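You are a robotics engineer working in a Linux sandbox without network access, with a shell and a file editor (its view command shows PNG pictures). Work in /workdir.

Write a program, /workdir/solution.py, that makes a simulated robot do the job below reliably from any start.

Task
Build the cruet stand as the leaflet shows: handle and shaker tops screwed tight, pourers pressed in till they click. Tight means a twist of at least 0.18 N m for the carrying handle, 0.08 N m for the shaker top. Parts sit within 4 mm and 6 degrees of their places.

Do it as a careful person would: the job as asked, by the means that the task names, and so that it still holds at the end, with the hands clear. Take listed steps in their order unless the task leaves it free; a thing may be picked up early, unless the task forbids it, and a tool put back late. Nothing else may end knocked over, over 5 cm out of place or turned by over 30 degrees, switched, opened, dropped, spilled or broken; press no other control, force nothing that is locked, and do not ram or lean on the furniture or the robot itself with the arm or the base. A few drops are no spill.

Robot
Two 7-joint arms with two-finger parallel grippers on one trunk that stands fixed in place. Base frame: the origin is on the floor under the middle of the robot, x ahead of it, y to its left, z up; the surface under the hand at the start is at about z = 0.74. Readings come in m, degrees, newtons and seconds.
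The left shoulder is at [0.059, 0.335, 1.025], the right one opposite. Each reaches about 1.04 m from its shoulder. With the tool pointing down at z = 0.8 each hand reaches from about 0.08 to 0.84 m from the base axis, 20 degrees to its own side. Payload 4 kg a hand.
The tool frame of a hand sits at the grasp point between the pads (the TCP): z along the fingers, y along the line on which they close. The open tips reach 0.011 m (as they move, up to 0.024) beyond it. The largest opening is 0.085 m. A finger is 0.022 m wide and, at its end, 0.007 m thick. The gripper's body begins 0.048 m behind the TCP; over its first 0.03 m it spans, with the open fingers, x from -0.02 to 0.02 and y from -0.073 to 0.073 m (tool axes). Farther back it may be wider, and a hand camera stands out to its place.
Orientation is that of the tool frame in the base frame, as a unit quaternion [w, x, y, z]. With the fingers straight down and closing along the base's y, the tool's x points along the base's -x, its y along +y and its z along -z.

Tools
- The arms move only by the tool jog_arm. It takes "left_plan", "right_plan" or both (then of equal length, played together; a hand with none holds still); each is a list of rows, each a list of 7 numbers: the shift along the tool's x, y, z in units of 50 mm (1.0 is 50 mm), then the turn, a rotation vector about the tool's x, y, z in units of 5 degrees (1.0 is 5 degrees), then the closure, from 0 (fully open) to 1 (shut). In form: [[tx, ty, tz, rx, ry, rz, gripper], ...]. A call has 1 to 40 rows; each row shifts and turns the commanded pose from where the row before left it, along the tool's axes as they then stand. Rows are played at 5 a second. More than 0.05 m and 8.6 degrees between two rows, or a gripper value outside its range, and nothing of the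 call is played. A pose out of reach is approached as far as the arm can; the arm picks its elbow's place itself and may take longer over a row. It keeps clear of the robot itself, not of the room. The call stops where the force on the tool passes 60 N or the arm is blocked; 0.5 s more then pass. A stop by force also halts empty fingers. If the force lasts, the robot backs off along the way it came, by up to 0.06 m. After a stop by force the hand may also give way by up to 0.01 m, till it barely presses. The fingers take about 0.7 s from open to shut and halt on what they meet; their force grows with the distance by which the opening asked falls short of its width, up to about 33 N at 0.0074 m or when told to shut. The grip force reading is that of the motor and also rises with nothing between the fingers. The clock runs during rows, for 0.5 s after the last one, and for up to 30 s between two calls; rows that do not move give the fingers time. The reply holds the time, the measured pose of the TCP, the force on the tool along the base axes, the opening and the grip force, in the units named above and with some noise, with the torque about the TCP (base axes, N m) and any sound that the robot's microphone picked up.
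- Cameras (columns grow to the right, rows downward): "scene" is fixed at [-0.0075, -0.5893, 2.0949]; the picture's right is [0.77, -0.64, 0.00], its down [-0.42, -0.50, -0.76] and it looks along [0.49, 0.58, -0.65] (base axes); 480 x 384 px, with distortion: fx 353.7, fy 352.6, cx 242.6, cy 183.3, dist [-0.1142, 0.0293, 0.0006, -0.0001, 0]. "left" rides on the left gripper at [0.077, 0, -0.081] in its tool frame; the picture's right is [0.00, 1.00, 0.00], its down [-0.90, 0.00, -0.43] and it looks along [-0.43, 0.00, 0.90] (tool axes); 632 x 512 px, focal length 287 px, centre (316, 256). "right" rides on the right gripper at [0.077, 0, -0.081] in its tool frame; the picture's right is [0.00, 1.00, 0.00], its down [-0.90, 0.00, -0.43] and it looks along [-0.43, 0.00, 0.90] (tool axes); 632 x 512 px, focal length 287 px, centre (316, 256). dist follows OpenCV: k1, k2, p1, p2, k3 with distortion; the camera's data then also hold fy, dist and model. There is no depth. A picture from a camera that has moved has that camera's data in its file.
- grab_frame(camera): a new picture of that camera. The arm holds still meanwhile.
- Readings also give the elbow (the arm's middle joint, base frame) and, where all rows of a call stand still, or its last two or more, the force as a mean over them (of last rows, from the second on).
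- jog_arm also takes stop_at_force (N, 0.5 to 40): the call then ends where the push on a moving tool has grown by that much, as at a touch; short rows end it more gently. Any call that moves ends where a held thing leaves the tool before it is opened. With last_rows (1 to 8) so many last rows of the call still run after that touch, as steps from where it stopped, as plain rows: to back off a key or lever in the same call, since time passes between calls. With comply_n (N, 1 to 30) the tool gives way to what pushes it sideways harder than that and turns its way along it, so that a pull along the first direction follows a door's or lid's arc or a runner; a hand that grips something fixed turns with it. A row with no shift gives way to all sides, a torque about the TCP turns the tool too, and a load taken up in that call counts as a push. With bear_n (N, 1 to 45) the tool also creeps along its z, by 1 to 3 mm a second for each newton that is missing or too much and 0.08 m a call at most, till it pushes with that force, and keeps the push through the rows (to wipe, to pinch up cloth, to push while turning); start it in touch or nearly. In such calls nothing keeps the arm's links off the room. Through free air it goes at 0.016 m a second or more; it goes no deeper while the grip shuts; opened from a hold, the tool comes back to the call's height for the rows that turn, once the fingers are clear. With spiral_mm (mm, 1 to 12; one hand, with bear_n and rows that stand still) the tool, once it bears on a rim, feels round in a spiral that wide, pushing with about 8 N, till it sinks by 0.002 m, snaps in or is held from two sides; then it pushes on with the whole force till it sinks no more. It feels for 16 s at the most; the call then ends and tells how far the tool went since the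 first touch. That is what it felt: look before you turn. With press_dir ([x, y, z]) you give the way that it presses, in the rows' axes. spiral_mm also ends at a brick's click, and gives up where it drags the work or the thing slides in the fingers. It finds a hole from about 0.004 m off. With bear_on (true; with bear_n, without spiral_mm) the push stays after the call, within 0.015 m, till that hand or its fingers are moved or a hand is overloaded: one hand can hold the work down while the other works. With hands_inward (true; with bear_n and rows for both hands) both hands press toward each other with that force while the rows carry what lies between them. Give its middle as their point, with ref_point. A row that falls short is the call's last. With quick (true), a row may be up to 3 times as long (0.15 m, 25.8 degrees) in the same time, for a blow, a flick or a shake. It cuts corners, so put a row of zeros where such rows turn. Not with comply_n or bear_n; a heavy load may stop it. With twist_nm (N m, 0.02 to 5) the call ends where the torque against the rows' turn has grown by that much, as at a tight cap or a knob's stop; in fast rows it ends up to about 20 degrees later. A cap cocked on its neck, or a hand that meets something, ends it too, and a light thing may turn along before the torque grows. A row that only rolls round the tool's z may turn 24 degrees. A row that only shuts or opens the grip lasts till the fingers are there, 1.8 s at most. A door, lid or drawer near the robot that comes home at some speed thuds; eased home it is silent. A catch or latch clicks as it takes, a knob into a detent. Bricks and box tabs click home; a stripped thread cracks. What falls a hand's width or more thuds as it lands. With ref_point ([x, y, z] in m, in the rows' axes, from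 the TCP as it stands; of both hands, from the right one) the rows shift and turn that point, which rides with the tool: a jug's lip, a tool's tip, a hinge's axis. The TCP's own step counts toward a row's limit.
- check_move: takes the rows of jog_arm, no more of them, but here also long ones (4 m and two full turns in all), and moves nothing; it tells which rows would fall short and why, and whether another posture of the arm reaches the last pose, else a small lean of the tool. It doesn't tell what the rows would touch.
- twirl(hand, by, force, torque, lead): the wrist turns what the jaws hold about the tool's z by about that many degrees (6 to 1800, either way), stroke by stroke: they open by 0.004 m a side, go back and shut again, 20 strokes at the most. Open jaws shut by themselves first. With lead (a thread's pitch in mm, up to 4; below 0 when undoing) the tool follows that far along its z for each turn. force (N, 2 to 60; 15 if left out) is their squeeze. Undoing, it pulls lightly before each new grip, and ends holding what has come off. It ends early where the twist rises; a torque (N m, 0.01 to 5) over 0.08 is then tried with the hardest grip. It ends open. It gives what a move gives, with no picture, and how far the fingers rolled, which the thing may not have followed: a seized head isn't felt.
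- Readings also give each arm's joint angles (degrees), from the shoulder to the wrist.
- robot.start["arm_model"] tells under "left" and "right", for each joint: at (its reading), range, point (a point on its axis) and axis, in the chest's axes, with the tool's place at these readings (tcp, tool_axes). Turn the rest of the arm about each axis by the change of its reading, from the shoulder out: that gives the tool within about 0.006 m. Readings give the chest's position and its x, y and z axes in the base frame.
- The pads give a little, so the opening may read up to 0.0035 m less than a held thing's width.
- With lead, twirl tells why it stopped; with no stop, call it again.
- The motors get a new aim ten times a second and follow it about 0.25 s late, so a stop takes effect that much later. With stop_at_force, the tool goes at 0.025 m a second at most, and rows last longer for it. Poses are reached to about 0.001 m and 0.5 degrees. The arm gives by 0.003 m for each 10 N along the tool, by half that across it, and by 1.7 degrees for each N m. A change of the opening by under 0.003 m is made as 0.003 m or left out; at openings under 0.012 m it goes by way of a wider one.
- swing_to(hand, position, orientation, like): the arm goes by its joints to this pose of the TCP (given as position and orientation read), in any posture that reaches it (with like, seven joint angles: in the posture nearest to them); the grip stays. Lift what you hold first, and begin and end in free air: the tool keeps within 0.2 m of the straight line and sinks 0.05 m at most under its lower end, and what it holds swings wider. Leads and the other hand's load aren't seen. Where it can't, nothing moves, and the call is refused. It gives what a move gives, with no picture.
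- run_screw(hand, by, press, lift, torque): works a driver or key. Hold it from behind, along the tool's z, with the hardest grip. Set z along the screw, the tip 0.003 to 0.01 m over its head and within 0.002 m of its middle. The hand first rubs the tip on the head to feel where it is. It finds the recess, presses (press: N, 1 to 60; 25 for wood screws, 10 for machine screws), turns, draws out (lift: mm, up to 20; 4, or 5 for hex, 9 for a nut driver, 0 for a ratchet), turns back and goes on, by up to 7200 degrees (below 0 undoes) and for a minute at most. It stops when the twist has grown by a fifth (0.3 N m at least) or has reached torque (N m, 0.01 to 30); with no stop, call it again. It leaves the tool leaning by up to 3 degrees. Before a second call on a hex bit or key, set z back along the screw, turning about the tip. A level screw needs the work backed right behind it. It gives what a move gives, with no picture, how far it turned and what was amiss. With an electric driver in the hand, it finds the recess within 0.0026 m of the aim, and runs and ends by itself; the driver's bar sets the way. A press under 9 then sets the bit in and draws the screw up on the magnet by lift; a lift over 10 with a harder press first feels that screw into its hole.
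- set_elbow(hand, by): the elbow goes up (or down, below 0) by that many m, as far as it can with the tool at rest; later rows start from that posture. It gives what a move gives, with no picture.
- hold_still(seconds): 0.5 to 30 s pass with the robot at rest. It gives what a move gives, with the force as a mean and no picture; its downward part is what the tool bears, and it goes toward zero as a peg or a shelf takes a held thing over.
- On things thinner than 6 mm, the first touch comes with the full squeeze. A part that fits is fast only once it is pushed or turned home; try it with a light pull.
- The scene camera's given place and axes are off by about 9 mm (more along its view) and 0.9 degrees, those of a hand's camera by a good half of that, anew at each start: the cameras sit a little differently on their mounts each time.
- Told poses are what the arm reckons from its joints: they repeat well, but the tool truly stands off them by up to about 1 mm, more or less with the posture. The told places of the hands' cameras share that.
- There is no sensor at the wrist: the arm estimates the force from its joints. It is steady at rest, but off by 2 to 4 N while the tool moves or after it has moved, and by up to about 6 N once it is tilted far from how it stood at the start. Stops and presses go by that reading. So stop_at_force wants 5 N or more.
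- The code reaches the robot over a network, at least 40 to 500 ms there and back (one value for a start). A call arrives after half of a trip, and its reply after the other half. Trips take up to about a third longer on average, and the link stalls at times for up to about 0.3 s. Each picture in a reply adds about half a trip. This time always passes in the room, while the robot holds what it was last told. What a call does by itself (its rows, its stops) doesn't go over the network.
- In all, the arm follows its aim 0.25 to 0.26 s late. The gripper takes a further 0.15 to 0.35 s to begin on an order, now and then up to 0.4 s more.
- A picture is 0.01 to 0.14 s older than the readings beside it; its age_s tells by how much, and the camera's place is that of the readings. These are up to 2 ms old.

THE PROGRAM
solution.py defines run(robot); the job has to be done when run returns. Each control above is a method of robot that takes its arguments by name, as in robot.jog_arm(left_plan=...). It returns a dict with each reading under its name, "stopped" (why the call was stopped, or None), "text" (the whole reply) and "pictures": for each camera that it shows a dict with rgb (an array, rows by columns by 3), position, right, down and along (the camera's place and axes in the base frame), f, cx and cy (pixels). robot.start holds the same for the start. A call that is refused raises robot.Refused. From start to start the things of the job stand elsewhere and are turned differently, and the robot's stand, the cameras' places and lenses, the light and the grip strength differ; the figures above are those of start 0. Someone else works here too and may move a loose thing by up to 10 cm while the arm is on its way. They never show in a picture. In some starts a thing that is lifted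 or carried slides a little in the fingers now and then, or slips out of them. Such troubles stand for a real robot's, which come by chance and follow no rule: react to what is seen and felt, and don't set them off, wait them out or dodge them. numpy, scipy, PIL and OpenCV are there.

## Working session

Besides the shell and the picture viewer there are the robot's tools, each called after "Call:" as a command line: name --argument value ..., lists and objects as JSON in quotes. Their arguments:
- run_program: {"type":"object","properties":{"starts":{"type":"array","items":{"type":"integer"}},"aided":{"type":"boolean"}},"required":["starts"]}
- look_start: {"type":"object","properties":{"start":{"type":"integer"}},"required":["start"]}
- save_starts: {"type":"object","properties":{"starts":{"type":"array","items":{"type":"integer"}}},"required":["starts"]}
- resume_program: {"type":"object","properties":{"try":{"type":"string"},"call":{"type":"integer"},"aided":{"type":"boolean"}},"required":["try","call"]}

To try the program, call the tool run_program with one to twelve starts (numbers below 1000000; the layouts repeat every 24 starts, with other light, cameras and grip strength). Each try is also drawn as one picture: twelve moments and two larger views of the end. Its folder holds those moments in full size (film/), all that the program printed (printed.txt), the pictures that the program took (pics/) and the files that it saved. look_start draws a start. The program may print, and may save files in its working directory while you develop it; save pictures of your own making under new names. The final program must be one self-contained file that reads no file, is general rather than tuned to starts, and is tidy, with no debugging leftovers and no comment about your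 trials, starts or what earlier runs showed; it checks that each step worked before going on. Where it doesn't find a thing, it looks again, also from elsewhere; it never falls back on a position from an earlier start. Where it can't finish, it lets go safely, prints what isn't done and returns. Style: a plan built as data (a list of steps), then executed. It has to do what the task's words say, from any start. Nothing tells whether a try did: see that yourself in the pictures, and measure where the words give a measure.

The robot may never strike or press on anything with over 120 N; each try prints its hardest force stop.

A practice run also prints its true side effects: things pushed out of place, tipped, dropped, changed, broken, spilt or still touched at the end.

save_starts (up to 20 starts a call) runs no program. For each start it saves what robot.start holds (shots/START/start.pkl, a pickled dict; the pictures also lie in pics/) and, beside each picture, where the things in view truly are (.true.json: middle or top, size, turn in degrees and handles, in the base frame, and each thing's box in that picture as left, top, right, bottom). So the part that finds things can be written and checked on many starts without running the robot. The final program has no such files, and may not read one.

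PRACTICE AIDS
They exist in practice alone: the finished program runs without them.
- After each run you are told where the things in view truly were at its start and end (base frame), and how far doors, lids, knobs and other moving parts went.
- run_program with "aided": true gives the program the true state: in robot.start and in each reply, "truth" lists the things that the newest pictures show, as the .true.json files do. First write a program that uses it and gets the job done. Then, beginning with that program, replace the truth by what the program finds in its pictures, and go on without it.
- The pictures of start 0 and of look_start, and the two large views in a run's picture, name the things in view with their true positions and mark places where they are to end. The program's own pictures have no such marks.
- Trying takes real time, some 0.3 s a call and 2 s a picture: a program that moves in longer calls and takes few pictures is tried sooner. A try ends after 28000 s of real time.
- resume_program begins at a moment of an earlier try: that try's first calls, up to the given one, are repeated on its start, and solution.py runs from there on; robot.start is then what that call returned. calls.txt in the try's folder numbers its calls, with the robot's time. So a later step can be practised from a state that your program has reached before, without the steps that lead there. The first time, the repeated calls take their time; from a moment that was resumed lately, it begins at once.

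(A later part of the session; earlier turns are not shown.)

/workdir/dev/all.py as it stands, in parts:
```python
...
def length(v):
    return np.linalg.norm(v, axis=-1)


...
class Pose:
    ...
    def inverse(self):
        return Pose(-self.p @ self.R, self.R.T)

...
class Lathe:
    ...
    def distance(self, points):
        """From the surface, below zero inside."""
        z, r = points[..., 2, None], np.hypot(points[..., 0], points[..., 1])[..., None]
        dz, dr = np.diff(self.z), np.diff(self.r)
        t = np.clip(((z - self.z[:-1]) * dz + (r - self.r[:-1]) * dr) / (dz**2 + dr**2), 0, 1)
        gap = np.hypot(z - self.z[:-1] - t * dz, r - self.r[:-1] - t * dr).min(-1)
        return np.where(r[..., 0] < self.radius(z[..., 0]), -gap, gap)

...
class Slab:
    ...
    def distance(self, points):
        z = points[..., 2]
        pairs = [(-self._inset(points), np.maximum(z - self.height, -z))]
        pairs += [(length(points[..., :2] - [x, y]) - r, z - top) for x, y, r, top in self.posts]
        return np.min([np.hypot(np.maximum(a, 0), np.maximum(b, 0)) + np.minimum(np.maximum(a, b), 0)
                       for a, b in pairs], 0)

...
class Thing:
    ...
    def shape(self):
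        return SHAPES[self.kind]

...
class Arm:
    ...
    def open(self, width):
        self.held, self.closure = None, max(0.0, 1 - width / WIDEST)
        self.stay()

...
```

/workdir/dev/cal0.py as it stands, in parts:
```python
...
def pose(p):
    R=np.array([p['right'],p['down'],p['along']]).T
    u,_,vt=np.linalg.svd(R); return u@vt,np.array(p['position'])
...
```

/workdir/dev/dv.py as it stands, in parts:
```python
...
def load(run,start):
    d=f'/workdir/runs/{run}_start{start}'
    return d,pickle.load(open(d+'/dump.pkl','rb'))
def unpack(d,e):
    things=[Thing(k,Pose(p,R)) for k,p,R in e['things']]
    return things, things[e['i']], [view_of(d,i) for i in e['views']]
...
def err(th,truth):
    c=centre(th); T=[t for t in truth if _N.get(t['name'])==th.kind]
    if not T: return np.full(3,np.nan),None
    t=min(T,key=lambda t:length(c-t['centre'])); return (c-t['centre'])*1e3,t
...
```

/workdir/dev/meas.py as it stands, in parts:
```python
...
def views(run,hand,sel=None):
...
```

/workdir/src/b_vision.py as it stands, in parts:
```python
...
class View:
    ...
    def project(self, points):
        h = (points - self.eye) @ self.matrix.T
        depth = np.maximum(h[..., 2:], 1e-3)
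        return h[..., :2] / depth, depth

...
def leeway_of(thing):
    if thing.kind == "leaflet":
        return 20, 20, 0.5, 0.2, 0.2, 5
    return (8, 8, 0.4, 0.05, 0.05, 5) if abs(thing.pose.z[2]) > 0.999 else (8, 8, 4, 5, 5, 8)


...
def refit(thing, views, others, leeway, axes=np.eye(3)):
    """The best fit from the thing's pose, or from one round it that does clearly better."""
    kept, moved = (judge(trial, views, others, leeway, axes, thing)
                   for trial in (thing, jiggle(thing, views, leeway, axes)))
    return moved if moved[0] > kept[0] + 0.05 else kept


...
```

```bash
cd /workdir && cat src/d_plan.py; cat dev/log.py; cat dev/s14.py dev/s8.py dev/dv.py dev/ed.py dev/build.sh
```

```text
# ---------------------------------------------------------------- free room

FAR, BERTH, OVERHEAD = 0.03, 0.02, TABLE + 0.19
RISES, PULLS = (0, 0.02, 0.04, 0.07, 0.1, 0.14, 0.2, 0.26), (0, 0.05, 0.12)


@dataclass
class Room:
    """The things on the table. To either side of them anything may stand, up to 0.15 m high; the
    table between them and the robot is free."""
    things: list = field(default_factory=list)
    sides: tuple = (-1.0, 1.0)

    def without(self, *things):
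        return [thing for thing in self.things if thing not in things]

    def round_the_boards(self):
        """The area (low and high corner) where the parts are to be expected."""
        middles = np.array([thing.middle[:2] for thing in self.things if "board" in thing.kind])
        return middles.min(0) - (0.36, 0.24), middles.max(0) + 0.24

    def gaps(self, poses, balls, ignored):
        """For each pose, the gaps (FAR at most) from balls in its frame to the table and to each thing."""
        centres = poses @ balls[:, :3]
        radii = np.broadcast_to(balls[:, 3], centres.shape[:2])
        x, y, height = np.moveaxis(centres - TABLE * UP, -1, 0)
        within = np.minimum(y - self.sides[0], self.sides[1] - y) + np.maximum(0.58 - x, 0)
        gaps = [(np.minimum(height, np.maximum(within, height - 0.15)) - radii).min(1)]
        for thing in self.without(ignored):
            offsets, gap = centres - thing.middle, np.full(radii.shape, FAR)
            near = np.einsum("ijk,ijk->ij", offsets, offsets) < (thing.shape.reach + FAR + radii)**2
            gap[near] = thing.distance(centres[near]) - radii[near]
            gaps.append(gap.min(1))
        return np.minimum(gaps, FAR).T

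    def crowding(self, poses, balls, ignored, roomy=0.01):
        """A cost for each pose, which grows as gaps shrink and is infinite where one closes."""
        gaps = self.gaps(poses, balls, ignored)
        return np.where(gaps.min(1) < 0.8 * MM, np.inf, (np.maximum(1 - gaps / roomy, 0)**2).sum(1))

    def route(self, arm, start, goal, balls, held, berth=BERTH):
        """A clear way, or None: the goal alone where a short straight move will do, else the
        poses to go straight up to, to swing across to, and to go straight down to. What is
        carried stays over the table."""
        ends = stack([start, goal])
        tight = np.minimum(self.gaps(ends, balls, held).min(1), 0.012) - 3 * MM
        nearest = min(ends.p[:, 0].min() - 0.02, 0.34) if held else 0

        def clear(path, margin):
            slack = arm.slack(path)
            return (slack.min() > min(slack[0], 0) - 3 and slack[-1] > -3 and path.p[:, 0].min() > nearest
                    and abs(np.diff(arm.joints(path), axis=0)).max() < 30
                    and self.gaps(path, balls, held).min() > margin)

        def straight(first, last):
            return stack([first, line(first, last, 0.015, 5)])

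        @cache
        def above(i, height, pull):
            end = ends[i]
            for lower, upright in product((0, 0.06, 0.12), (0, 1)):
                shift = max(height - lower - end.p[2], 0) * UP + pull * unit((arm.shoulder - end.p) * [1, 1, 0])
                pose = end.turned(upright * np.cross(end.z, -UP), end.p).shifted(shift)
                if clear(straight(end, pose), tight[i]):
                    return pose
            return None

        distance, degrees = start.gap(goal)
        if distance < 0.08 and degrees < 30 and clear(straight(start, goal), tight.min()):
            return [goal]
        level = max(*ends.p[:, 2], TABLE if held else OVERHEAD)
        for rise, *pulls in sorted(product(RISES, PULLS, PULLS), key=sum):
            first, last = (above(i, level + rise, pull) for i, pull in enumerate(pulls))
            if first and last and clear(arm.arc(first, last), berth):
                return [first, last, goal]
        return None


# ---------------------------------------------------------------- grips

LEANS = (0, 10, 20, 30, 45, 60, 75, 90, 105, 120, 135, 150)
SPINS = np.arange(0, 360, 15.0)
BACK, LIFT, HOVER, ROLL = 0.06, 0.025, 0.035, 0.03

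# Where the pads bear: station on the axis, width there, how far the tips reach past it (mm);
# the least and the most that the fingers lean from the axis; and a cost.
CRUET_GRIPS = [(101, 21.4, 9, 0, 45, 0), (45, 46, 16, 45, 135, 0), (45, 46, 12, 45, 135, 0.6),
               (13, 46, 10, 90, 135, 0.9)]
SHAKER_GRIPS = [(48, 33, 7, 0, 30, 0), (36, 33, 11, 45, 120, 0), (36, 33, 8, 45, 120, 0.5)]
GRIPS = {
    "stand": [(35, 25, 10, 0, 30, 0)],
    "rail": [(4, 48, 2.5, 0, 0, 0), (5, 48, 2, 10, 10, 2)],
    "oil cruet": CRUET_GRIPS,
    "vinegar cruet": CRUET_GRIPS,
    "salt shaker": SHAKER_GRIPS,
    "pepper shaker": SHAKER_GRIPS,
    "pot": [(47, 28, 6, 0, 30, 0), (36, 28, 6, 45, 120, 0)],
    "handle": [(114, 30, 11, 0, 30, 0), (60, 10, 5, 45, 120, 0), (42, 10, 5, 45, 120, 0.2),
               (78, 10, 5, 45, 120, 0.2), (114, 30, 6, 45, 120, 0.5), (11, 25, 5, 75, 105, 0.8)],
    "pourer": [(18, 21, 4, 0, 10, 0), (20, 21, 2.5, 20, 30, 0.3), (19, 21, 4, 60, 120, 0)],
    "top": [(8, 30, 5, 0, 0, 0), (10, 30, 4, 10, 20, 0.4), (12, 30, 4, 45, 120, 1), (5, 30, 4, 150, 180, 1)],
}


@dataclass(eq=False)
class Grip:
    """The tool's pose in a thing's frame, and what goes with it."""
    hold: Pose
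    width: float
    opening: float
    lean: float
    cost: float

    @cached_property
    def balls(self):
        fingers = hand_balls(round(self.width / MM))
        return np.vstack([hand_balls(round(self.opening / MM)), fingers[fingers[:, 2] > 0.005]])


@cache
def grips(kind):
    shape, ways = SHAPES[kind], []
    flat = isinstance(shape, Slab)
    yaws = {"stand": SPINS, "rail": (90, 270)}.get(kind, [0])
    for station, width, depth, least, most, cost in GRIPS[kind]:
        leans = {side * lean for lean in LEANS for side in (-1, 1) if least <= lean <= most}
        ways += [((0, 26 * flat, station), pointing(yaw, lean), width, depth, abs(lean), cost)
                 for lean in sorted(leans) for yaw in yaws]
    found = []
    for point, R, width, depth, lean, cost in ways:
        hold = Pose(np.array(point) * MM - R[:, 2] * (fingertip(width * MM) - depth * MM), R)
        for play, risk in ((20, 0),) if kind == "rail" else ((10, 0), (5, 0.8)):
            grip = Grip(hold, width * MM, (width + play) * MM, lean, cost + risk)
            balls = hand_balls(round(grip.opening / MM))
            if (shape.distance(hold @ balls[:, :3]) - balls[:, 3]).min() > 1.5 * MM:
                found.append(grip)
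    return found


def spins_of(kind, poses):
    """A turned part may be taken and set down at any angle about its axis."""
    return stack([pose.spun(SPINS if isinstance(SHAPES[kind], Lathe) else SPINS[:1]) for pose in poses])


@dataclass
class Goal:
    """Poses that a thing may be brought to, with a cost for each. It meets their rim when it is
    entry above them, and the grip may lean so far from its axis."""
    poses: list
    costs: list
    entry: float = 0
    lean: float = 180
    seat: str = None


@dataclass
class Transfer:
    cost: float
    arm: Arm
    grip: Grip
    start: Pose
    end: Pose
    goal: Goal


def rate(room, arm, thing, grip, poses, rise):
    """What it costs to have this grip on the thing at each of these poses, to come to it along
    the fingers, and to raise it."""
    tools = poses @ grip.hold
    costs, lean = np.full(len(tools.p), np.inf), angle(tools.z, -UP)
    roll = abs(90 - angle(tools.R[..., 1], UP))
    able = np.flatnonzero((lean < 92) & (roll < 35))
    if not len(able):
        return costs
    stages = [tools[able].shifted(by) for by in (0, -BACK * tools.z[able], rise * UP)]
    slack = np.min([arm.slack(stage) for stage in stages], 0)
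    able, slack = able[slack > 0], slack[slack > 0]
    if not len(able):
        return costs
    tools, poses = tools[able], poses[able]
    lever = np.sum(np.cross((poses @ thing.shape.middle[None])[:, 0] - tools.p, UP) * tools.R[..., 1], 1)
    costs[able] = (0.5 * (lean[able] / 60)**2 + 0.5 * (roll[able] / 20)**2 + 0.5 * np.exp(-slack / 12)
                   + grip.lean / 60 * (grip.lean < 40) + 0.4 * (arm.sign * tools.p[:, 1] < -0.12)
                   + (lever / (0.02 if thing.kind == "stand" else 0.05))**2
                   + room.crowding(tools, grip.balls, thing))
    able, tools = able[np.isfinite(costs[able])], tools[np.isfinite(costs[able])]
    if len(able):
        costs[able] += 0.3 * (room.crowding(tools.shifted(-0.6 * BACK * tools.z), grip.balls, thing)
                              + room.crowding(tools.shifted(LIFT * UP), grip.balls, thing))
    return costs


def plan_transfer(room, arms, thing, goals):
    """The cheapest way to bring the thing to one of the goals with one grip, or None."""
    starts, picks = spins_of(thing.kind, [thing.pose]), []
    for arm, grip in product(arms, grips(thing.kind)):
        costs = rate(room, arm, thing, grip, starts, LIFT) + grip.cost + length(thing.middle - arm.shoulder)
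        if np.isfinite(costs.min()):
            picks.append((costs.min(), arm, grip, starts[costs.argmin()]))
    return plan_put(room, thing, picks, goals)


def plan_put(room, thing, picks, goals):
    """The cheapest way to a goal from one of the picks: (cost, arm, grip, the thing's pose)."""
    found = []
    for goal in goals:
        ends = spins_of(thing.kind, goal.poses)
        extras = np.repeat(goal.costs, len(ends.p) // len(goal.poses))
        for cost, arm, grip, start in sorted(picks, key=lambda pick: pick[0]):
            if grip.lean > goal.lean or cost + extras.min() > min([way.cost for way in found], default=np.inf):
                continue
            costs = cost + extras + rate(room, arm, thing, grip, ends, goal.entry + HOVER)
            costs += angle(ends.R @ grip.hold.R[:, 0], start.R @ grip.hold.R[:, 0]) / 900
            points = grip.hold.inverse() @ thing.shape.around[::20]
            balls = np.vstack([grip.balls, np.c_[points, np.zeros(len(points))]])
            for i in np.argsort(costs)[:3]:
                if costs[i] < min([way.cost for way in found], default=np.inf) and room.route(
                        arm, (start @ grip.hold).shifted(LIFT * UP),
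                        (ends[i] @ grip.hold).shifted((goal.entry + HOVER) * UP), balls, thing):
                    found.append(Transfer(costs[i], arm, grip, start, ends[i], goal))
    return min(found, key=lambda way: way.cost, default=None)


def plan_roll(room, arms, thing):
    """A way to roll a lying thing clear of what hems it in, under the shut fingertips, or None."""
    shape, ways = thing.shape, []
    start = Pose(thing.pose.p, frame(thing.pose.z, UP))
    top = shape.belly + shape.r.max() * X
    points = np.c_[shape.around[::5], np.zeros(len(shape.around[::5]))]
    for arm, side, facing, lean in product(arms, (-1, 1), (-1, 1), (-30, -15, 0, 15, 30)):
        R, along = frame(turn(Y, lean) @ -X, facing * Y), side * start.R[:, 1]
        face = top - side * 8 * MM * Y + 7 * MM * abs(R[0, 1]) * X
        grip = Grip(Pose(face - R[:, 2] * fingertip(0), R), 0, 0, 90, 0)
        gain = -np.diff(room.gaps(start.shifted(np.outer([0, ROLL / 2], along)), points, thing).sum(1))[0] / 0.003
        cost = gain + rate(room, arm, thing, grip, start.shifted(np.outer([0, ROLL], along)), LIFT).sum()
        if gain < 0 and cost < np.inf:
            ways.append(Transfer(cost, arm, grip, start, start.shifted(ROLL / 2 * along), None))
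    return min(ways, key=lambda way: way.cost, default=None)


def free_spots(room, thing, poses, costs, **details):
    """A goal from those of the poses that have room round them."""
    points = thing.shape.around[::7]
    gaps = room.gaps(stack(poses), np.c_[points, np.zeros(len(points))], thing)[:, 1:].min(1)
    costs = np.where(gaps > 0.012, costs + 2 * (1 - gaps / FAR), np.inf)
    return Goal([pose for pose, cost in zip(poses, costs) if cost < np.inf], costs[costs < np.inf], **details)


def table_goals(room, arms, thing):
    """Places on the free table in front of the robot: to stand the thing up, or to lay it so
    that the next grip can."""
    if thing.kind == "stand":
        spots = np.array(list(product((0.42, 0.38, 0.34), (0, -0.05, 0.05), [TABLE])))
        goals = [free_spots(room, thing, [Pose(p, turn(UP, 180)) for p in spots], 8 * length(spots - spots[0]))]
    elif thing.kind == "rail":
        spots = np.array(list(product((0.4, 0.34), (-0.3, -0.22, 0.22, 0.3), [TABLE])))
        goals = [free_spots(room, thing, [Pose(p, turn(UP, 180)) for p in spots], np.full(len(spots), 20))]
    else:
        spots = np.array(list(product((0.42, 0.35), (-0.32, -0.24, 0.24, 0.32), [TABLE])))
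        costs = 3 + length(abs(spots) - [0.42, 0.24, TABLE]) + 2 * (length(spots - thing.middle) < 0.07)
        lying = [Pose(p + thing.shape.r.max() * UP + np.sign(p[1]) * Y * thing.shape.height / 2,
                      frame(-np.sign(p[1]) * Y, UP)) for p in spots]
        grip = next(grip for grip in grips(thing.kind) if grip.lean == 60)
        later = [min(rate(room, arm, thing, grip, pose.spun(SPINS[::12]), LIFT).min() for arm in arms) for pose in lying]
        goals = [free_spots(room, thing, [Pose(p) for p in spots], costs, lean=65),
                 free_spots(room, thing, lying, costs + 2 + later)]
    return [goal for goal in goals if goal.poses]


# ======== practice-only logging
import pickle, time, traceback
np.set_printoptions(precision=1, suppress=True, linewidth=220)
_N = {'cruet stand':'stand','holed rail':'rail','green oil cruet':'oil cruet','brown vinegar cruet':'vinegar cruet','white salt shaker':'salt shaker','black pepper shaker':'pepper shaker','blue toothpick pot':'pot','carrying handle':'handle','pourer':'pourer','shaker top':'top','red drying board':'red board','white cruet board':'white board'}
_S = dict(t=0, truth=[], n=0, job=None, views=[], dump=[])
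_KNOWN = ('stopped','text','time_s','truth','pictures','chest position','chest axes','head pan, tilt')
def _short(t): return '' if not t else 'TOUCH' if 'changed by as much as was asked' in t else t[-130:]
_F = open('log.txt', 'w')
def _say(*a): print(f"{_S['t']:4.0f} #{_S['n']}", *a, file=_F, flush=True)
def _err(th):
    c = th.pose @ (np.array([0,0,{'stand':.034,'rail':.004,'red board':.016,'white board':.005}.get(th.kind, th.shape.height/2)]))
    T = [t for t in _S['truth'] if _N.get(t['name']) == th.kind]
    if not T: return ''
    t = min(T, key=lambda t: length(c - t['centre']))
    extra = f" dyaw {(twist(X, th.pose.R[:,0], UP)-t['yaw']+180)%360-180:.1f}" if th.kind in('stand','rail') else ''
    return f"err {(c - t['centre'])*1e3} tilt {angle(th.pose.z, UP):.0f}/{t['tilt']}{extra}"
class _Robot:
    def __init__(s, r): s.r, s.start, s.Refused = r, r.start, r.Refused
    def __getattr__(s, name):
        def call(**k):
            try: o = getattr(s.r, name)(**k); _S['n'] += 1
            except s.Refused as e: _say('REFUSED', name, str(e)[:200]); raise
            _S['t'] = o.get('time_s', _S['t'])
            if name == 'grab_frame': _S['truth'] = o.get('truth', [])
            side = k.get('hand') or ('left' if 'left_plan' in k else 'right')
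            opts = {a: b for a, b in k.items() if not a.endswith('_plan') and a not in ('hand','camera','position','orientation','like','press_dir')}
            extra = {a[-40:]: (b if not isinstance(b,str) else b[:110]) for a, b in o.items() if a not in _KNOWN and not a.startswith(('left_','right_','stopped in','stops so far')) and 'joints allow' not in a}
            if name in ('jog_arm','twirl','hold_still') and (opts and opts != {'stop_at_force': 8} or o['stopped'] or extra):
                _say('   ', name, side[0], opts, np.array(o[side+'_position'])*1e3, 'F', np.array(o.get(side+'_mean force', o[side+'_force'])), 'Tz', o[side+'_wrist_torque'][2], 'w', round(o[side+'_grip_width']*1e3,1), _short(o['stopped']), extra or '')
            return o
        return call
def _wrap(cls, name, before=None, after=None):
    f = getattr(cls, name)
    def g(*a, **k):
        if before: before(*a, **k)
        r = f(*a, **k)
        if after: after(r, *a, **k)
        return r
    setattr(cls, name, g)
_judge = judge; _marks = []
def judge(*a, **k):
    r = _judge(*a, **k); _marks.append(round(float(r[0]), 2)); return r
def _look(r, arm): r.call = _S['n']; r.info = dict(call=_S['n'], side=arm.side, tool=(arm.pose.p, arm.pose.R), width=arm.width, mount=(arm.camera.mount.p, arm.camera.mount.R), tint=arm.camera.tint, told=(r.told.p, r.told.R), lens=r.lens, truth=_S['truth'])
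_wrap(Arm, 'look', after=_look)
def _dump(tag, job, thing, views, **k):
    _S['dump'].append(dict(tag=tag, i=job.room.things.index(thing), things=[(t.kind, t.pose.p, t.pose.R) for t in job.room.things], views=[v.info for v in views], **k))
def _pre(job, thing, views): _marks.clear(); _S['was'] = thing.pose; _dump('confirm', job, thing, views)
_wrap(Job, 'confirm', _pre, lambda r, job, thing, views: _say('  confirm', thing.kind, [v.call for v in views], r, _marks, 'moved', (thing.pose.p-_S['was'].p)*1e3, _err(thing)))
def _pre2(job, arm, views, margin): _marks.clear(); _S['was'] = arm.held.pose; _S['e'] = _err(arm.held); _dump('hand', job, arm.held, views)
_wrap(Job, 'see_in_hand', _pre2, lambda r, job, arm, views, margin: _say('  in hand', arm.held.kind, views[-1].call, _marks, 'moved', (arm.held.pose.p-_S['was'].p)*1e3, f"{angle(arm.held.pose.z, _S['was'].z):.0f}", _err(arm.held)))
_wrap(Job, 'height_above', after=lambda r, job, arm, thing, seat: _say('  height', thing.kind, round(r*1e3, 1)))
_wrap(Job, 'longest_stroke', after=lambda r, *a: _say('  stroke', r[0].side, r[2]))
def _way(way, job, thing, mk):
    t = way.start @ way.grip.hold
    _say(' way', thing.kind, way.arm.side, f'w{way.grip.width*1e3:.0f}/{way.grip.opening*1e3:.0f} a{way.grip.lean} lean {angle(t.z,-UP):.0f} cost {way.cost:.1f}', '->', way.goal and (way.goal.seat or ('U' if way.end.z[2] > .9 else 'L')), way.end and way.end.p*1e3)
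_wrap(Job, 'home_in', after=_way)
_wrap(Job, 'search', lambda job, kind, others=(), near=None, lenience=0: _say('  SEARCH', kind, near is not None and near*1e3), lambda r, *a, **k: _say('  found', r.middle*1e3, r.pose.z))
def _stock(job): _say('stock', ' '.join(f"{t.kind[:3]}{t.middle[0]*1e3:.0f},{t.middle[1]*1e3:.0f}{'L' if t.lies else ''}" for t in job.room.things[3:]))
def _pre3(job, thing, seat, views): _marks.clear(); _dump('sits', job, thing, views)
_wrap(Job, 'sits', _pre3, lambda r, job, thing, seat, views: _say('  sits', thing.kind, [v.call for v in views], r, _marks, _err(thing)))
_wrap(Job, 'missing', lambda *a: _marks.clear(), lambda r, job, thing, views: _say('  missing', thing.kind, r, _marks, _err(thing)))
_wrap(Job, 'obstacle', after=lambda r, job, thing: _say('  OBSTACLE', r and r.kind))
_wrap(Job, 'aim', after=lambda r, job, way, margin: _say('  aim', r.p*1e3))
def _drift(job, arm, pose, stopped):
    j, m = np.array(arm.reply[arm.side+'_joint angles']), arm.joints(arm.pose)
    if abs(j[2]) > 35 or arm.pose.gap(pose)[0] > .005: _say('  JOINTS', j.round(), m.round(), arm.pose.p*1e3, np.round(arm.pose.gap(pose), 3))
_wrap(Job, 'check_arrival', _drift)
_init = Trouble.__init__
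def _trouble(s, *a): _say('TROUBLE', *a); Exception.__init__(s, *a)
Trouble.__init__ = _trouble
def _step(action):
    def g(job, *a):
        if a == ('stand',): _stock(job)
        _S['dump'].append(dict(tag='step', call=_S['n'], step=(action.__name__, *a), i=0, views=[dict(call=-1)], things=[(t.kind, t.pose.p, t.pose.R) for t in job.room.things], placed={k: job.room.things.index(t) for k, t in job.placed.items()}, sides=job.room.sides, arms=[(b.camera.mount.p, b.camera.mount.R, b.camera.tint, b.closure) for b in job.arms]))
        _say('STEP', action.__name__, *a, 'cpu', round(time.process_time())); return action(job, *a)
    g.__name__, g.__doc__ = action.__name__, action.__doc__
    return g
PLAN = [(_step(s[0]), *s[1:]) for s in PLAN]
_run = run
def run(robot):
    try: _run(_Robot(robot))
    except Exception: traceback.print_exc(file=_F); print('CRASH')
    _say('END cpu', round(time.process_time()))
    pickle.dump(_S['dump'], open('dump.pkl', 'wb'))
from dv import *
d,D=load('031',43)
e=[e for e in D if e['tag']=='confirm' and e['things'][e['i']][0]=='rail' and len(e['views'])==2][-1]
things,th,views=unpack(d,e); oth=[t for t in things if t is not th]
cv2.imwrite('/workdir/v/a.png',np.hstack([draw(v,[th],[(0,0,255)],z=2,half=190,others=oth) for v in views]))
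f,c=refine(th,views,oth,leeway_of(th),np.eye(3),th)
print(c,agreement('rail',f.pose.p[None],f.pose.R[None],views,sight('rail',f.middle[None],views,oth),1)*100)
from dv import *
import os
rows=[]
for d in sorted(glob.glob('/workdir/runs/02[68]_start*'))[int(sys.argv[1])::2]:
    D=pickle.load(open(d+'/dump.pkl','rb'))
    for e in D:
        if e['tag']!='confirm': continue
        try: things,th,views=unpack(d,e)
        except AssertionError: continue
        oth=[x for x in things if x is not th]
        m,f=refit(th,views,oth,leeway_of(th)); er,t=err(f,views[-1].truth)
        last=judge(f,views[-1:],oth,(.3,.3,.3,.1,.1,.1))[0]
        fl=None
        if isinstance(th.shape,Lathe) and (th.lies or th.kind=='top'):
            c=2*th.shape.belly if th.lies else th.shape.height*UP
            fl=refit(Thing(th.kind,f.pose@Pose(c,turn(X,180))),views,oth,leeway_of(th))[0]
        rows.append((d[-11:],views[-1].call,th.kind,th.lies,round(th.middle[2]*1e3),m,last,fl,length(er),t and t['tilt']))
pickle.dump(rows,open(f'/tmp/rows{sys.argv[1]}.pkl','wb'))
"""helpers to replay dumps"""
import sys, pickle, glob, json, types
sys.path.insert(0,'/workdir')
import numpy as np, cv2
src=''.join(open(f).read() for f in sorted(glob.glob('/workdir/src/[a-z]_*.py')))
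S=types.ModuleType('S'); sys.modules['S']=S; exec(compile(src,'S','exec'),S.__dict__)
from S import *
np.set_printoptions(precision=1,suppress=True,linewidth=200)
_N = {'cruet stand':'stand','holed rail':'rail','green oil cruet':'oil cruet','brown vinegar cruet':'vinegar cruet','white salt shaker':'salt shaker','black pepper shaker':'pepper shaker','blue toothpick pot':'pot','carrying handle':'handle','pourer':'pourer','shaker top':'top','red drying board':'red board','white cruet board':'white board'}
_G={}
def view_of(d, info):
    if d not in _G:
        calls=[int(l.split()[0]) for l in open(d+'/calls.txt') if 'grab_frame' in l]
        fs=sorted([f for f in glob.glob(d+'/pics/*.png') if '/000_' not in f],key=lambda f:int(f.split('/')[-1].split('_')[0]))
        _G[d]=[(f,np.array(json.load(open(f[:-4]+'.json'))['position']),np.array(json.load(open(f[:-4]+'.json'))['right'])) for f in fs],calls
    fs,calls=_G[d]
    k=calls.index(info['call']) if info['call'] in calls else 0
    f=min(enumerate(fs),key=lambda a:length(a[1][1]-info['told'][0])+.1*length(a[1][2]-info['told'][1][:,0])+1e-6*abs(a[0]-k))[1]
    assert length(f[1]-info['told'][0])<1e-3
    f=f[0]
    rgb=cv2.imread(f)[...,::-1].copy()
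    p,R=info['told']; L=info['lens']
    pic=dict(rgb=rgb,position=p,right=R[:,0],down=R[:,1],along=R[:,2],f=L[0,0],cx=L[0,2]+.5,cy=L[1,2]+.5)
    tool=Pose(*info['tool'])
    v=View(pic,Camera(Pose(*info['mount']),info['tint']),[tool@corners(b) for b in hand_boxes(info['width'])[:7]])
    v.tool=tool; v.truth=info['truth']; v.call=info['call']; v.side=info['side']; v.width=info['width']
    return v
def load(run,start):
    d=f'/workdir/runs/{run}_start{start}'
    return d,pickle.load(open(d+'/dump.pkl','rb'))
def unpack(d,e):
    things=[Thing(k,Pose(p,R)) for k,p,R in e['things']]
    return things, things[e['i']], [view_of(d,i) for i in e['views']]
def centre(th): return th.pose @ (np.array([0,0,{'stand':.034,'rail':.004,'red board':.016,'white board':.005}.get(th.kind, th.shape.height/2)]))
def err(th,truth):
    c=centre(th); T=[t for t in truth if _N.get(t['name'])==th.kind]
    if not T: return np.full(3,np.nan),None
    t=min(T,key=lambda t:length(c-t['centre'])); return (c-t['centre'])*1e3,t
def draw(v,things,colours,z=3,half=110,others=()):
    c=v.project(things[0].middle)[0]
    x0,y0=int(np.clip(c[0]-half,0,632-2*half)),int(np.clip(c[1]-half,0,512-2*half))
    im=cv2.resize(v.rgb[y0:y0+2*half,x0:x0+2*half,::-1],None,fx=z,fy=z,interpolation=cv2.INTER_CUBIC)
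    for th,col in zip(things,colours):
        pts=visible_outline(th,v,others)[0]
        for u in v.project(pts)[0]:
            cv2.circle(im,(int((u[0]-x0+.5)*z),int((u[1]-y0+.5)*z)),1,col,-1)
    return im
def survey_views(run,st,first=0,last=None):
    """all pictures taken between two calls, with open fingers assumed"""
    d,D=load(run,st); infos={v['side']:v for e in D for v in e['views'] if 'side' in v}
    calls=[int(l.split()[0]) for l in open(d+'/calls.txt') if 'grab_frame' in l]
    steps_=[e for e in D if e['tag']=='step']; last=last or steps_[1]['call']; arms=dict(zip(('left','right'),steps_[1]['arms']))
    fs=sorted([f for f in glob.glob(d+'/pics/*.png') if '/000_' not in f],key=lambda f:int(f.split('/')[-1].split('_')[0])); out=[]
    i0=next(iter(infos.values())); cam=Pose(*i0['tool']).inverse()@Pose(*i0['told'])
    for f,c in zip(fs,calls):
        if not first<=c<=last: continue
        j=json.load(open(f[:-4]+'.json')); side='left' if 'left' in f.split('/')[-1] else 'right'
        pic=dict(j,rgb=cv2.imread(f)[...,::-1].copy()); tool=camera_pose(pic)@cam.inverse(); a=arms[side]
        v=View(pic,Camera(Pose(a[0],a[1]),a[2]),[tool@corners(b) for b in hand_boxes(.085)[:7]]); v.call=c; v.tool=tool; out.append(v)
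    return out,[Thing(k,Pose(p,R)) for k,p,R in steps_[1]['things']]
def sub(path, old, new):
    s = open(path).read()
    assert s.count(old) == 1, (path, old[:60], s.count(old))
    open(path, 'w').write(s.replace(old, new))
def between(path, first, nxt, new):
    s = open(path).read()
    i = s.index(first); j = s.index(nxt, i)
    open(path, 'w').write(s[:i] + new + s[j:])
SH, V, A, P, E, L = ['/workdir/' + f for f in ('src/a_shapes.py', 'src/b_vision.py', 'src/c_arms.py', 'src/d_plan.py', 'src/e_job.py', 'dev/log.py')]
#!/bin/bash
# usage: build.sh [extra dev file]
cd /workdir; cat src/[a-z]_*.py $1 > solution.py; python3 -c "import ast;ast.parse(open('solution.py').read())" && wc -l solution.py
```

```bash
cd /workdir/dev && cat > s15.py <<'EOF'
from dv import *
from copy import copy
def covered(view, things):
    view.maps
    v = copy(view); v.free = view.free.copy()
    for t in things:
        px, depth = view.project(t.pose @ t.shape.around[::3])
        cv2.fillConvexPoly(v.free, cv2.convexHull(np.int32(np.clip(px, -2e4, 2e4))), 0)
    return v
rows=[]
for d in sorted(glob.glob('/workdir/runs/03[01]_start*')+glob.glob('/workdir/runs/028_start*'))[int(sys.argv[1])::2]:
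    D=pickle.load(open(d+'/dump.pkl','rb'))
    for k,e in enumerate(D):
        if e['tag']!='confirm' or e['things'][e['i']][0] not in ('rail','stand'): continue
        try: things,th,views=unpack(d,e)
        except AssertionError: continue
        oth=[x for x in things if x is not th]
        m,f=refit(th,views,oth,leeway_of(th)); er,t=err(f,views[-1].truth)
        held=[x for x in oth if len(views)==2 and views[-1].width<.06 and length(x.middle-views[-1].tool.p)<.075 and x.pose.p[2]>.76 and abs(x.distance(views[-1].tool.p[None])[0])<.03]
        held=held[:1]
        lathes=[x for x in oth if isinstance(x.shape,Lathe) and x not in held]
        v2=[covered(v,lathes+[Thing(h.kind,v.tool@views[-1].tool.inverse()@h.pose) for h in held]) for v in views]
        m2,f2=refit(th,v2,oth,leeway_of(th)); er2,t=err(f2,views[-1].truth)
        rows.append((d[-11:],views[-1].call,th.kind,held and held[0].kind,round(m,2),round(m2,2),er.round(1),er2.round(1)))
pickle.dump(rows,open(f'/tmp/rows{sys.argv[1]}.pkl','wb'))
EOF
time (OMP_NUM_THREADS=1 python3 s15.py 0 & OMP_NUM_THREADS=1 python3 s15.py 1; wait)
python3 - <<'EOF'
import pickle,numpy as np
R=sum((pickle.load(open(f'/tmp/rows{i}.pkl','rb')) for i in (0,1)),[])
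print(len(R))
for r in sorted(R,key=lambda r:r[4])[:40]: print(*r)
print()
for r in sorted(R,key=lambda r:r[5])[:22]: print(*r)
G=[r for r in R if np.linalg.norm(r[6])<6]
for k in (6,7):
    E=np.array([r[k][:2] for r in G]); print(np.sqrt((E**2).sum(1).mean()), np.percentile(np.linalg.norm(E,axis=1),[50,90,99,100]))
EOF
```

```text
244
028_start49 66 stand [] 0.46 0.46 [ 64.8 -17.3  -0.4] [ 64.8 -17.3  -0.4]
031_start43 466 rail salt shaker 0.63 1.27 [-0.7 -0.9 -0.3] [-0.6 -1.  -0.3]
031_start43 511 rail salt shaker 0.63 1.31 [-0.5 -0.9  0. ] [-0.5 -1.   0.1]
031_start43 615 rail salt shaker 0.63 1.38 [-0.6 -0.9 -0. ] [-0.6 -1.  -0. ]
030_start36 600 rail salt shaker 0.64 1.18 [-0.6 -0.  -0.5] [-0.5 -0.1 -0.5]
031_start43 667 rail salt shaker 0.64 1.3 [-0.5 -0.9 -0. ] [-0.5 -1.  -0. ]
031_start43 563 rail salt shaker 0.66 1.36 [-0.6 -1.  -0.1] [-0.5 -1.1 -0.1]
031_start71 526 rail salt shaker 0.72 1.25 [-0.1 -0.4 -0.8] [-0.1 -0.4 -0.8]
030_start36 652 rail salt shaker 0.75 1.22 [-0.4 -0.  -0.1] [-0.4 -0.1 -0.1]
028_start27 507 rail salt shaker 0.75 1.28 [-0.  -0.9 -0.6] [ 0.  -0.9 -0.6]
031_start39 497 rail salt shaker 0.76 1.4 [-0.2  0.1 -0.5] [-0.2  0.  -0.5]
028_start49 660 rail salt shaker 0.78 1.4 [ 0.6  0.7 -0.4] [ 0.6  0.7 -0.4]
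028_start32 591 rail salt shaker 0.81 1.28 [-1.1 -0.9 -0.5] [-1.  -1.  -0.5]
030_start37 677 rail salt shaker 0.81 1.16 [ 0.6 -0.9 -0.6] [ 0.5 -0.9 -0.6]
031_start39 890 rail pot 0.84 1.11 [-0.2  0.6 -0.6] [-0.2  0.5 -0.6]
028_start49 53 stand [] 0.86 0.86 [ 53.5 -19.8  -0.4] [ 53.5 -19.8  -0.4]
030_start70 582 rail salt shaker 0.88 1.41 [-0.3  0.9  0.1] [-0.4  0.8  0.2]
030_start58 910 rail pot 0.88 1.27 [ 0.3  0.5 -0.3] [ 0.4  0.4 -0.3]
031_start45 465 rail salt shaker 0.89 1.36 [-0.2 -0.2 -0.6] [-0.2 -0.2 -0.6]
030_start58 497 rail salt shaker 0.89 1.36 [-0.  -0.1 -0.4] [ 0.  -0.1 -0.4]
030_start38 370 rail vinegar cruet 0.9 1.42 [ 0.3  0.3 -0.6] [ 0.3  0.3 -0.6]
031_start40 487 rail salt shaker 0.91 1.34 [-0.4 -0.5 -0.7] [-0.4 -0.5 -0.7]
031_start41 538 rail salt shaker 0.95 1.29 [-0.  -1.  -0.6] [ 0.  -1.1 -0.6]
030_start35 553 rail salt shaker 0.96 1.38 [ 0.4 -0.3 -0.3] [ 0.4 -0.3 -0.3]
031_start42 479 rail salt shaker 0.96 1.38 [-0.2 -0.2 -0.8] [-0.2 -0.2 -0.8]
031_start41 105 stand rail 0.97 1.33 [-1.8 -1.1 -0.1] [-1.6 -0.9 -0.1]
028_start24 407 rail salt shaker 0.98 1.43 [-0.1  0.3 -0.6] [-0.1  0.2 -0.6]
028_start27 537 rail pepper shaker 1.0 1.5 [ 0.5 -0.8 -0.6] [ 0.5 -0.9 -0.6]
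028_start27 911 rail pot 1.01 1.45 [-0.5 -0.5 -0.6] [-0.4 -0.6 -0.7]
028_start30 542 rail pepper shaker 1.02 1.43 [-0.9 -1.  -0.8] [-0.8 -1.1 -0.8]
030_start36 104 stand rail 1.02 0.53 [-3.3 -0.9 -0.1] [-3.2 -0.9 -0.1]
030_start37 707 rail pepper shaker 1.02 1.39 [ 0.5 -0.6 -0.7] [ 0.4 -0.9 -0.7]
031_start42 509 rail pepper shaker 1.02 1.56 [-0.3  0.1 -0.8] [-0.3  0.1 -0.8]
030_start70 109 stand rail 1.03 0.59 [-2.   2.3 -0.1] [-2.   2.3 -0.1]
030_start35 364 rail vinegar cruet 1.03 1.51 [-0.5 -0.3 -0.3] [-0.5 -0.2 -0.3]
030_start37 1078 rail pot 1.03 1.39 [ 0.4 -0.2 -0.7] [ 0.5 -0.5 -0.7]
028_start30 130 stand rail 1.04 0.55 [ 2.1 -0.3 -0. ] [ 2.  -0.3 -0.1]
028_start49 146 stand rail 1.04 0.6 [-1.7  0.6 -0.1] [-1.7  0.6 -0.1]
030_start70 415 rail vinegar cruet 1.04 1.55 [-0.4  0.9 -0.6] [-0.4  0.9 -0.6]
031_start45 495 rail pepper shaker 1.04 1.54 [-0.2  0.1 -0.6] [-0.1  0.  -0.6]

028_start49 66 stand [] 0.46 0.46 [ 64.8 -17.3  -0.4] [ 64.8 -17.3  -0.4]
030_start33 106 stand rail 1.13 0.5 [-1.9  0.2 -0. ] [-1.8  0.1 -0. ]
028_start32 106 stand rail 1.04 0.5 [-2.2 -1.2 -0. ] [-2.2 -1.2 -0. ]
030_start36 104 stand rail 1.02 0.53 [-3.3 -0.9 -0.1] [-3.2 -0.9 -0.1]
028_start30 130 stand rail 1.04 0.55 [ 2.1 -0.3 -0. ] [ 2.  -0.3 -0.1]
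028_start27 105 stand rail 1.08 0.55 [-2.  -1.2 -0. ] [-0.7 -0.6 -0. ]
030_start70 109 stand rail 1.03 0.59 [-2.   2.3 -0.1] [-2.   2.3 -0.1]
031_start39 103 stand rail 1.09 0.59 [-1.2  0.3 -0.1] [-1.2  0.4 -0.1]
031_start44 105 stand rail 1.13 0.59 [-1.1  0.2 -0.1] [-1.   0.2 -0.1]
028_start49 146 stand rail 1.04 0.6 [-1.7  0.6 -0.1] [-1.7  0.6 -0.1]
031_start42 106 stand rail 1.06 0.6 [-2.7  0.9 -0. ] [-2.4  1.1 -0. ]
028_start24 106 stand rail 1.08 0.61 [-1.   0.6 -0.1] [ 2.1  0.6 -0.2]
030_start35 102 stand rail 1.1 0.63 [-2.2 -1.3 -0.1] [ 0.9 -1.2 -0.1]
030_start38 102 stand rail 1.12 0.64 [ 0.6  1.1 -0.2] [-2.7  1.2 -0.2]
028_start53 203 stand rail 1.13 0.64 [-2.9  1.9 -0.1] [-2.9  1.9 -0.1]
030_start77 170 stand rail 1.12 0.64 [-2.6  0.7 -0.1] [ 0.9  0.7 -0.1]
031_start40 108 stand rail 1.09 0.64 [-3.5  1.8 -0.1] [-3.2  1.6 -0.1]
031_start43 103 stand rail 1.09 0.65 [-1.9  0.5 -0. ] [ 1.6  0.4 -0. ]
031_start45 103 stand rail 1.06 0.68 [-2.   0.2 -0.1] [-2.1  0.2 -0.1]
030_start37 169 stand rail 1.11 0.72 [-1.6  1.  -0.1] [-1.6  1.  -0.1]
030_start58 138 stand rail 1.16 0.76 [-1.   1.3 -0.1] [-1.1  1.3 -0.1]
028_start49 53 stand [] 0.86 0.86 [ 53.5 -19.8  -0.4] [ 53.5 -19.8  -0.4]
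1.1487506688457483 [0.83951075 1.80249807 3.26777006 3.93573373]
1.1163325432448157 [0.82462113 1.77269831 3.21091043 3.57770876]
real	0m32.611s
user	0m58.392s
sys	0m1.832s
```

```bash
cd /workdir/runs && for d in 030_start3[35678] 031_start4[0-5]; do echo $d; awk '/STEP draw_near/{p=1} /STEP set_in handle/{p=0} p' $d/log.txt | grep -E "confirm|in hand|aim|sits|jog_arm" | tail -n +3 | grep -v "stop_at_force': 8" | cut -c1-150 | awk '/confirm stand/{print} /in hand rail/{print} /stop_at_force/{n++} /sits/{print n, $0; n=0}' ; done | head -80
```

```text
030_start33
 190 #84   confirm stand [77, 81, 84] True [1.22, 1.23, 1.23] moved [-1.5 -0.1 -0. ] err [-0.1  0.2 -0. ] tilt 0/0 dyaw -0.9
 223 #106   confirm stand [104, 106] True [1.13, 1.11, 1.12] moved [-1.8 -0.   0. ] err [-1.9  0.2 -0. ] tilt 0/0 dyaw 0.1
 223 #106   in hand rail 106 [1.38, 1.4] moved [-0.3 -0.5 -1.1] 1 err [-0.3 -0.7  0.1] tilt 1/1 dyaw 0.1
5  237 #117   sits rail [115, 117] True [1.67, 1.67] err [-0.9 -0.8 -0. ] tilt 0/0 dyaw 0.1
030_start35
 162 #80   confirm stand [73, 77, 80] True [1.26, 1.27, 1.18] moved [ 0.  -0.1 -0.1] err [-0.6 -0.7 -0.1] tilt 0/0 dyaw 0.4
 193 #102   confirm stand [100, 102] True [1.1, 1.11, 1.03] moved [-1.7 -0.6 -0. ] err [-2.2 -1.3 -0.1] tilt 0/0 dyaw -0.1
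 193 #102   in hand rail 102 [1.53, 1.53] moved [-0.1  0.5  0.1] 0 err [-0.4 -0.2 -0.6] tilt 0/0 dyaw -0.5
7  210 #115   sits rail [113, 115] True [1.73, 1.73] err [-1.2 -0.3 -0.1] tilt 0/0 dyaw -0.1
030_start36
 217 #85   confirm stand [76, 81, 85] True [1.28, 1.27, 1.21] moved [-2.7 -0.2 -0.1] err [-2.2 -1.  -0.1] tilt 0/0 dyaw -0.0
 251 #104   confirm stand [102, 104] True [1.02, 1.02, 0.99] moved [-1.1  0.1 -0. ] err [-3.3 -0.9 -0.1] tilt 0/0 dyaw 0.1
 251 #104   in hand rail 104 [1.27, 1.27] moved [-0.2  0.1 -0.4] 0 err [-0.5  0.1 -1.4] tilt 0/0 dyaw 0.4
7  276 #120   sits rail [118, 120] True [1.71, 1.71] err [-2.3  0.1 -0.1] tilt 0/0 dyaw 0.1
030_start37
 253 #116   confirm stand [107, 112, 116] True [1.24, 1.24, 1.15] moved [ 1.2 -0.3 -0.1] err [-0.2 -0.1 -0.1] tilt 0/0 dyaw -0.1
 346 #169   confirm stand [167, 169] True [1.11, 1.11, 1.05] moved [-1.4  1.1  0. ] err [-1.6  1.  -0.1] tilt 0/0 dyaw -0.2
 346 #169   in hand rail 169 [1.4, 1.4] moved [-0.   0.7  0.9] 0 err [ 0.1  0.8 -0.2] tilt 0/1 dyaw 0.5
4  360 #179   sits rail [177, 179] True [1.65, 1.65] err [-1.6  1.  -0.1] tilt 0/0 dyaw 0.8
030_start38
 189 #85   confirm stand [76, 81, 85] True [1.16, 1.16, 1.17] moved [-1.  -0.  -0.2] err [-1.7 -0.6 -0.2] tilt 0/0 dyaw 1.2
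 217 #102   confirm stand [100, 102] True [1.12, 1.12, 1.15] moved [2.2 1.8 0. ] err [ 0.6  1.1 -0.2] tilt 0/0 dyaw 0.1
 217 #102   in hand rail 102 [1.4, 1.4] moved [-0.3 -0.5  0.2] 0 err [ 0.   1.1 -0.5] tilt 0/0 dyaw 0.5
5  231 #113   sits rail [111, 113] True [1.72, 1.72] err [ 0.6  1.1 -0.2] tilt 0/0 dyaw 0.1
031_start40
 216 #89   confirm stand [80, 85, 89] True [1.22, 1.23, 1.2] moved [-1.5 -0.2 -0.1] err [-1.6  0.1 -0.1] tilt 0/0 dyaw -1.2
 246 #108   confirm stand [106, 108] True [1.09, 1.09, 1.15] moved [-2.   1.7 -0. ] err [-3.5  1.8 -0.1] tilt 0/0 dyaw -0.0
 246 #108   in hand rail 108 [1.45, 1.45] moved [-0.2 -0.1 -0.2] 0 err [ 0.1  1.6 -0.8] tilt 0/0 dyaw 0.0
6  265 #123   sits rail [121, 123] True [1.69, 1.69] err [-2.5  1.8 -0.1] tilt 0/0 dyaw -0.0
031_start41
 180 #83   confirm stand [76, 80, 83] True [1.32, 1.32, 1.24] moved [ 0.4 -0.8 -0.1] err [-0.6 -1.1 -0.1] tilt 0/0 dyaw 0.2
 213 #105   confirm stand [103, 105] True [0.97, 0.97, 0.97] moved [-1.2  0.  -0. ] err [-1.8 -1.1 -0.1] tilt 0/0 dyaw 0.0
 213 #105   in hand rail 105 [1.47, 1.46] moved [-0.   0.1  0.6] 0 err [ 0.2  0.3 -0.2] tilt 0/0 dyaw 0.2
8  237 #125   sits rail [123, 125] True [1.63, 1.63] err [-0.8 -1.1 -0.1] tilt 0/0 dyaw 0.0
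031_start42
 197 #87   confirm stand [78, 83, 87] True [1.27, 1.26, 1.22] moved [-1.3  0.  -0. ] err [-1.3  0.7 -0. ] tilt 0/0 dyaw -0.0
 225 #106   confirm stand [104, 106] True [1.06, 1.06, 0.98] moved [-1.4  0.2 -0. ] err [-2.7  0.9 -0. ] tilt 0/0 dyaw -0.3
 225 #106   in hand rail 106 [1.5, 1.49] moved [-0.2  0.7  0.4] 0 err [ 0.1  1.  -0.7] tilt 0/0 dyaw 0.4
6  243 #121   sits rail [119, 121] True [1.68, 1.68] err [-1.7  0.9 -0. ] tilt 0/0 dyaw 0.7
031_start43
 230 #84   confirm stand [75, 80, 84] True [1.23, 1.22, 1.13] moved [-2.1 -0.6 -0. ] err [-0.6 -0.5 -0. ] tilt 0/0 dyaw 2.1
 267 #103   confirm stand [101, 103] True [1.09, 1.08, 1.12] moved [-1.2  1.   0. ] err [-1.9  0.5 -0. ] tilt 0/0 dyaw 0.4
 267 #103   in hand rail 103 [1.46, 1.48] moved [ 0. -0.  0.] 0 err [-0.5 -0.4 -1.3] tilt 0/0 dyaw 0.2
6  292 #118   sits rail [116, 118] True [1.68, 1.68] err [-1.9  0.5 -0. ] tilt 0/0 dyaw 0.4
031_start44
 190 #85   confirm stand [76, 81, 85] True [1.25, 1.25, 1.19] moved [-0.  -0.  -0.1] err [-0.1  0.4 -0.1] tilt 0/0 dyaw 0.7
 219 #105   confirm stand [103, 105] True [1.13, 1.13, 1.12] moved [-1.  -0.2 -0. ] err [-1.1  0.2 -0.1] tilt 0/0 dyaw 0.1
 219 #105   in hand rail 105 [1.48, 1.48] moved [-0.2  0.4 -0.1] 0 err [-0.3  0.9  0.2] tilt 0/1 dyaw -0.1
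4  232 #115   sits rail [113, 115] True [1.76, 1.76] err [-1.1  0.2 -0.1] tilt 0/0 dyaw 0.1
031_start45
 209 #84   confirm stand [75, 80, 84] True [1.3, 1.29, 1.23] moved [-1.1 -0.8 -0.1] err [-0.4 -0.9 -0.1] tilt 0/0 dyaw -0.7
 243 #103   confirm stand [101, 103] True [1.06, 0.99, 1.06] moved [-1.7  1.2 -0. ] err [-2.   0.2 -0.1] tilt 0/0 dyaw -0.0
 243 #103   in hand rail 103 [1.41, 1.41] moved [0.1 0.2 0.1] 0 err [ 0.1 -0.3 -0.7] tilt 0/0 dyaw -0.3
6  266 #118   sits rail [116, 118] True [1.71, 1.71] err [-1.   0.2 -0.1] tilt 0/0 dyaw -0.0
```

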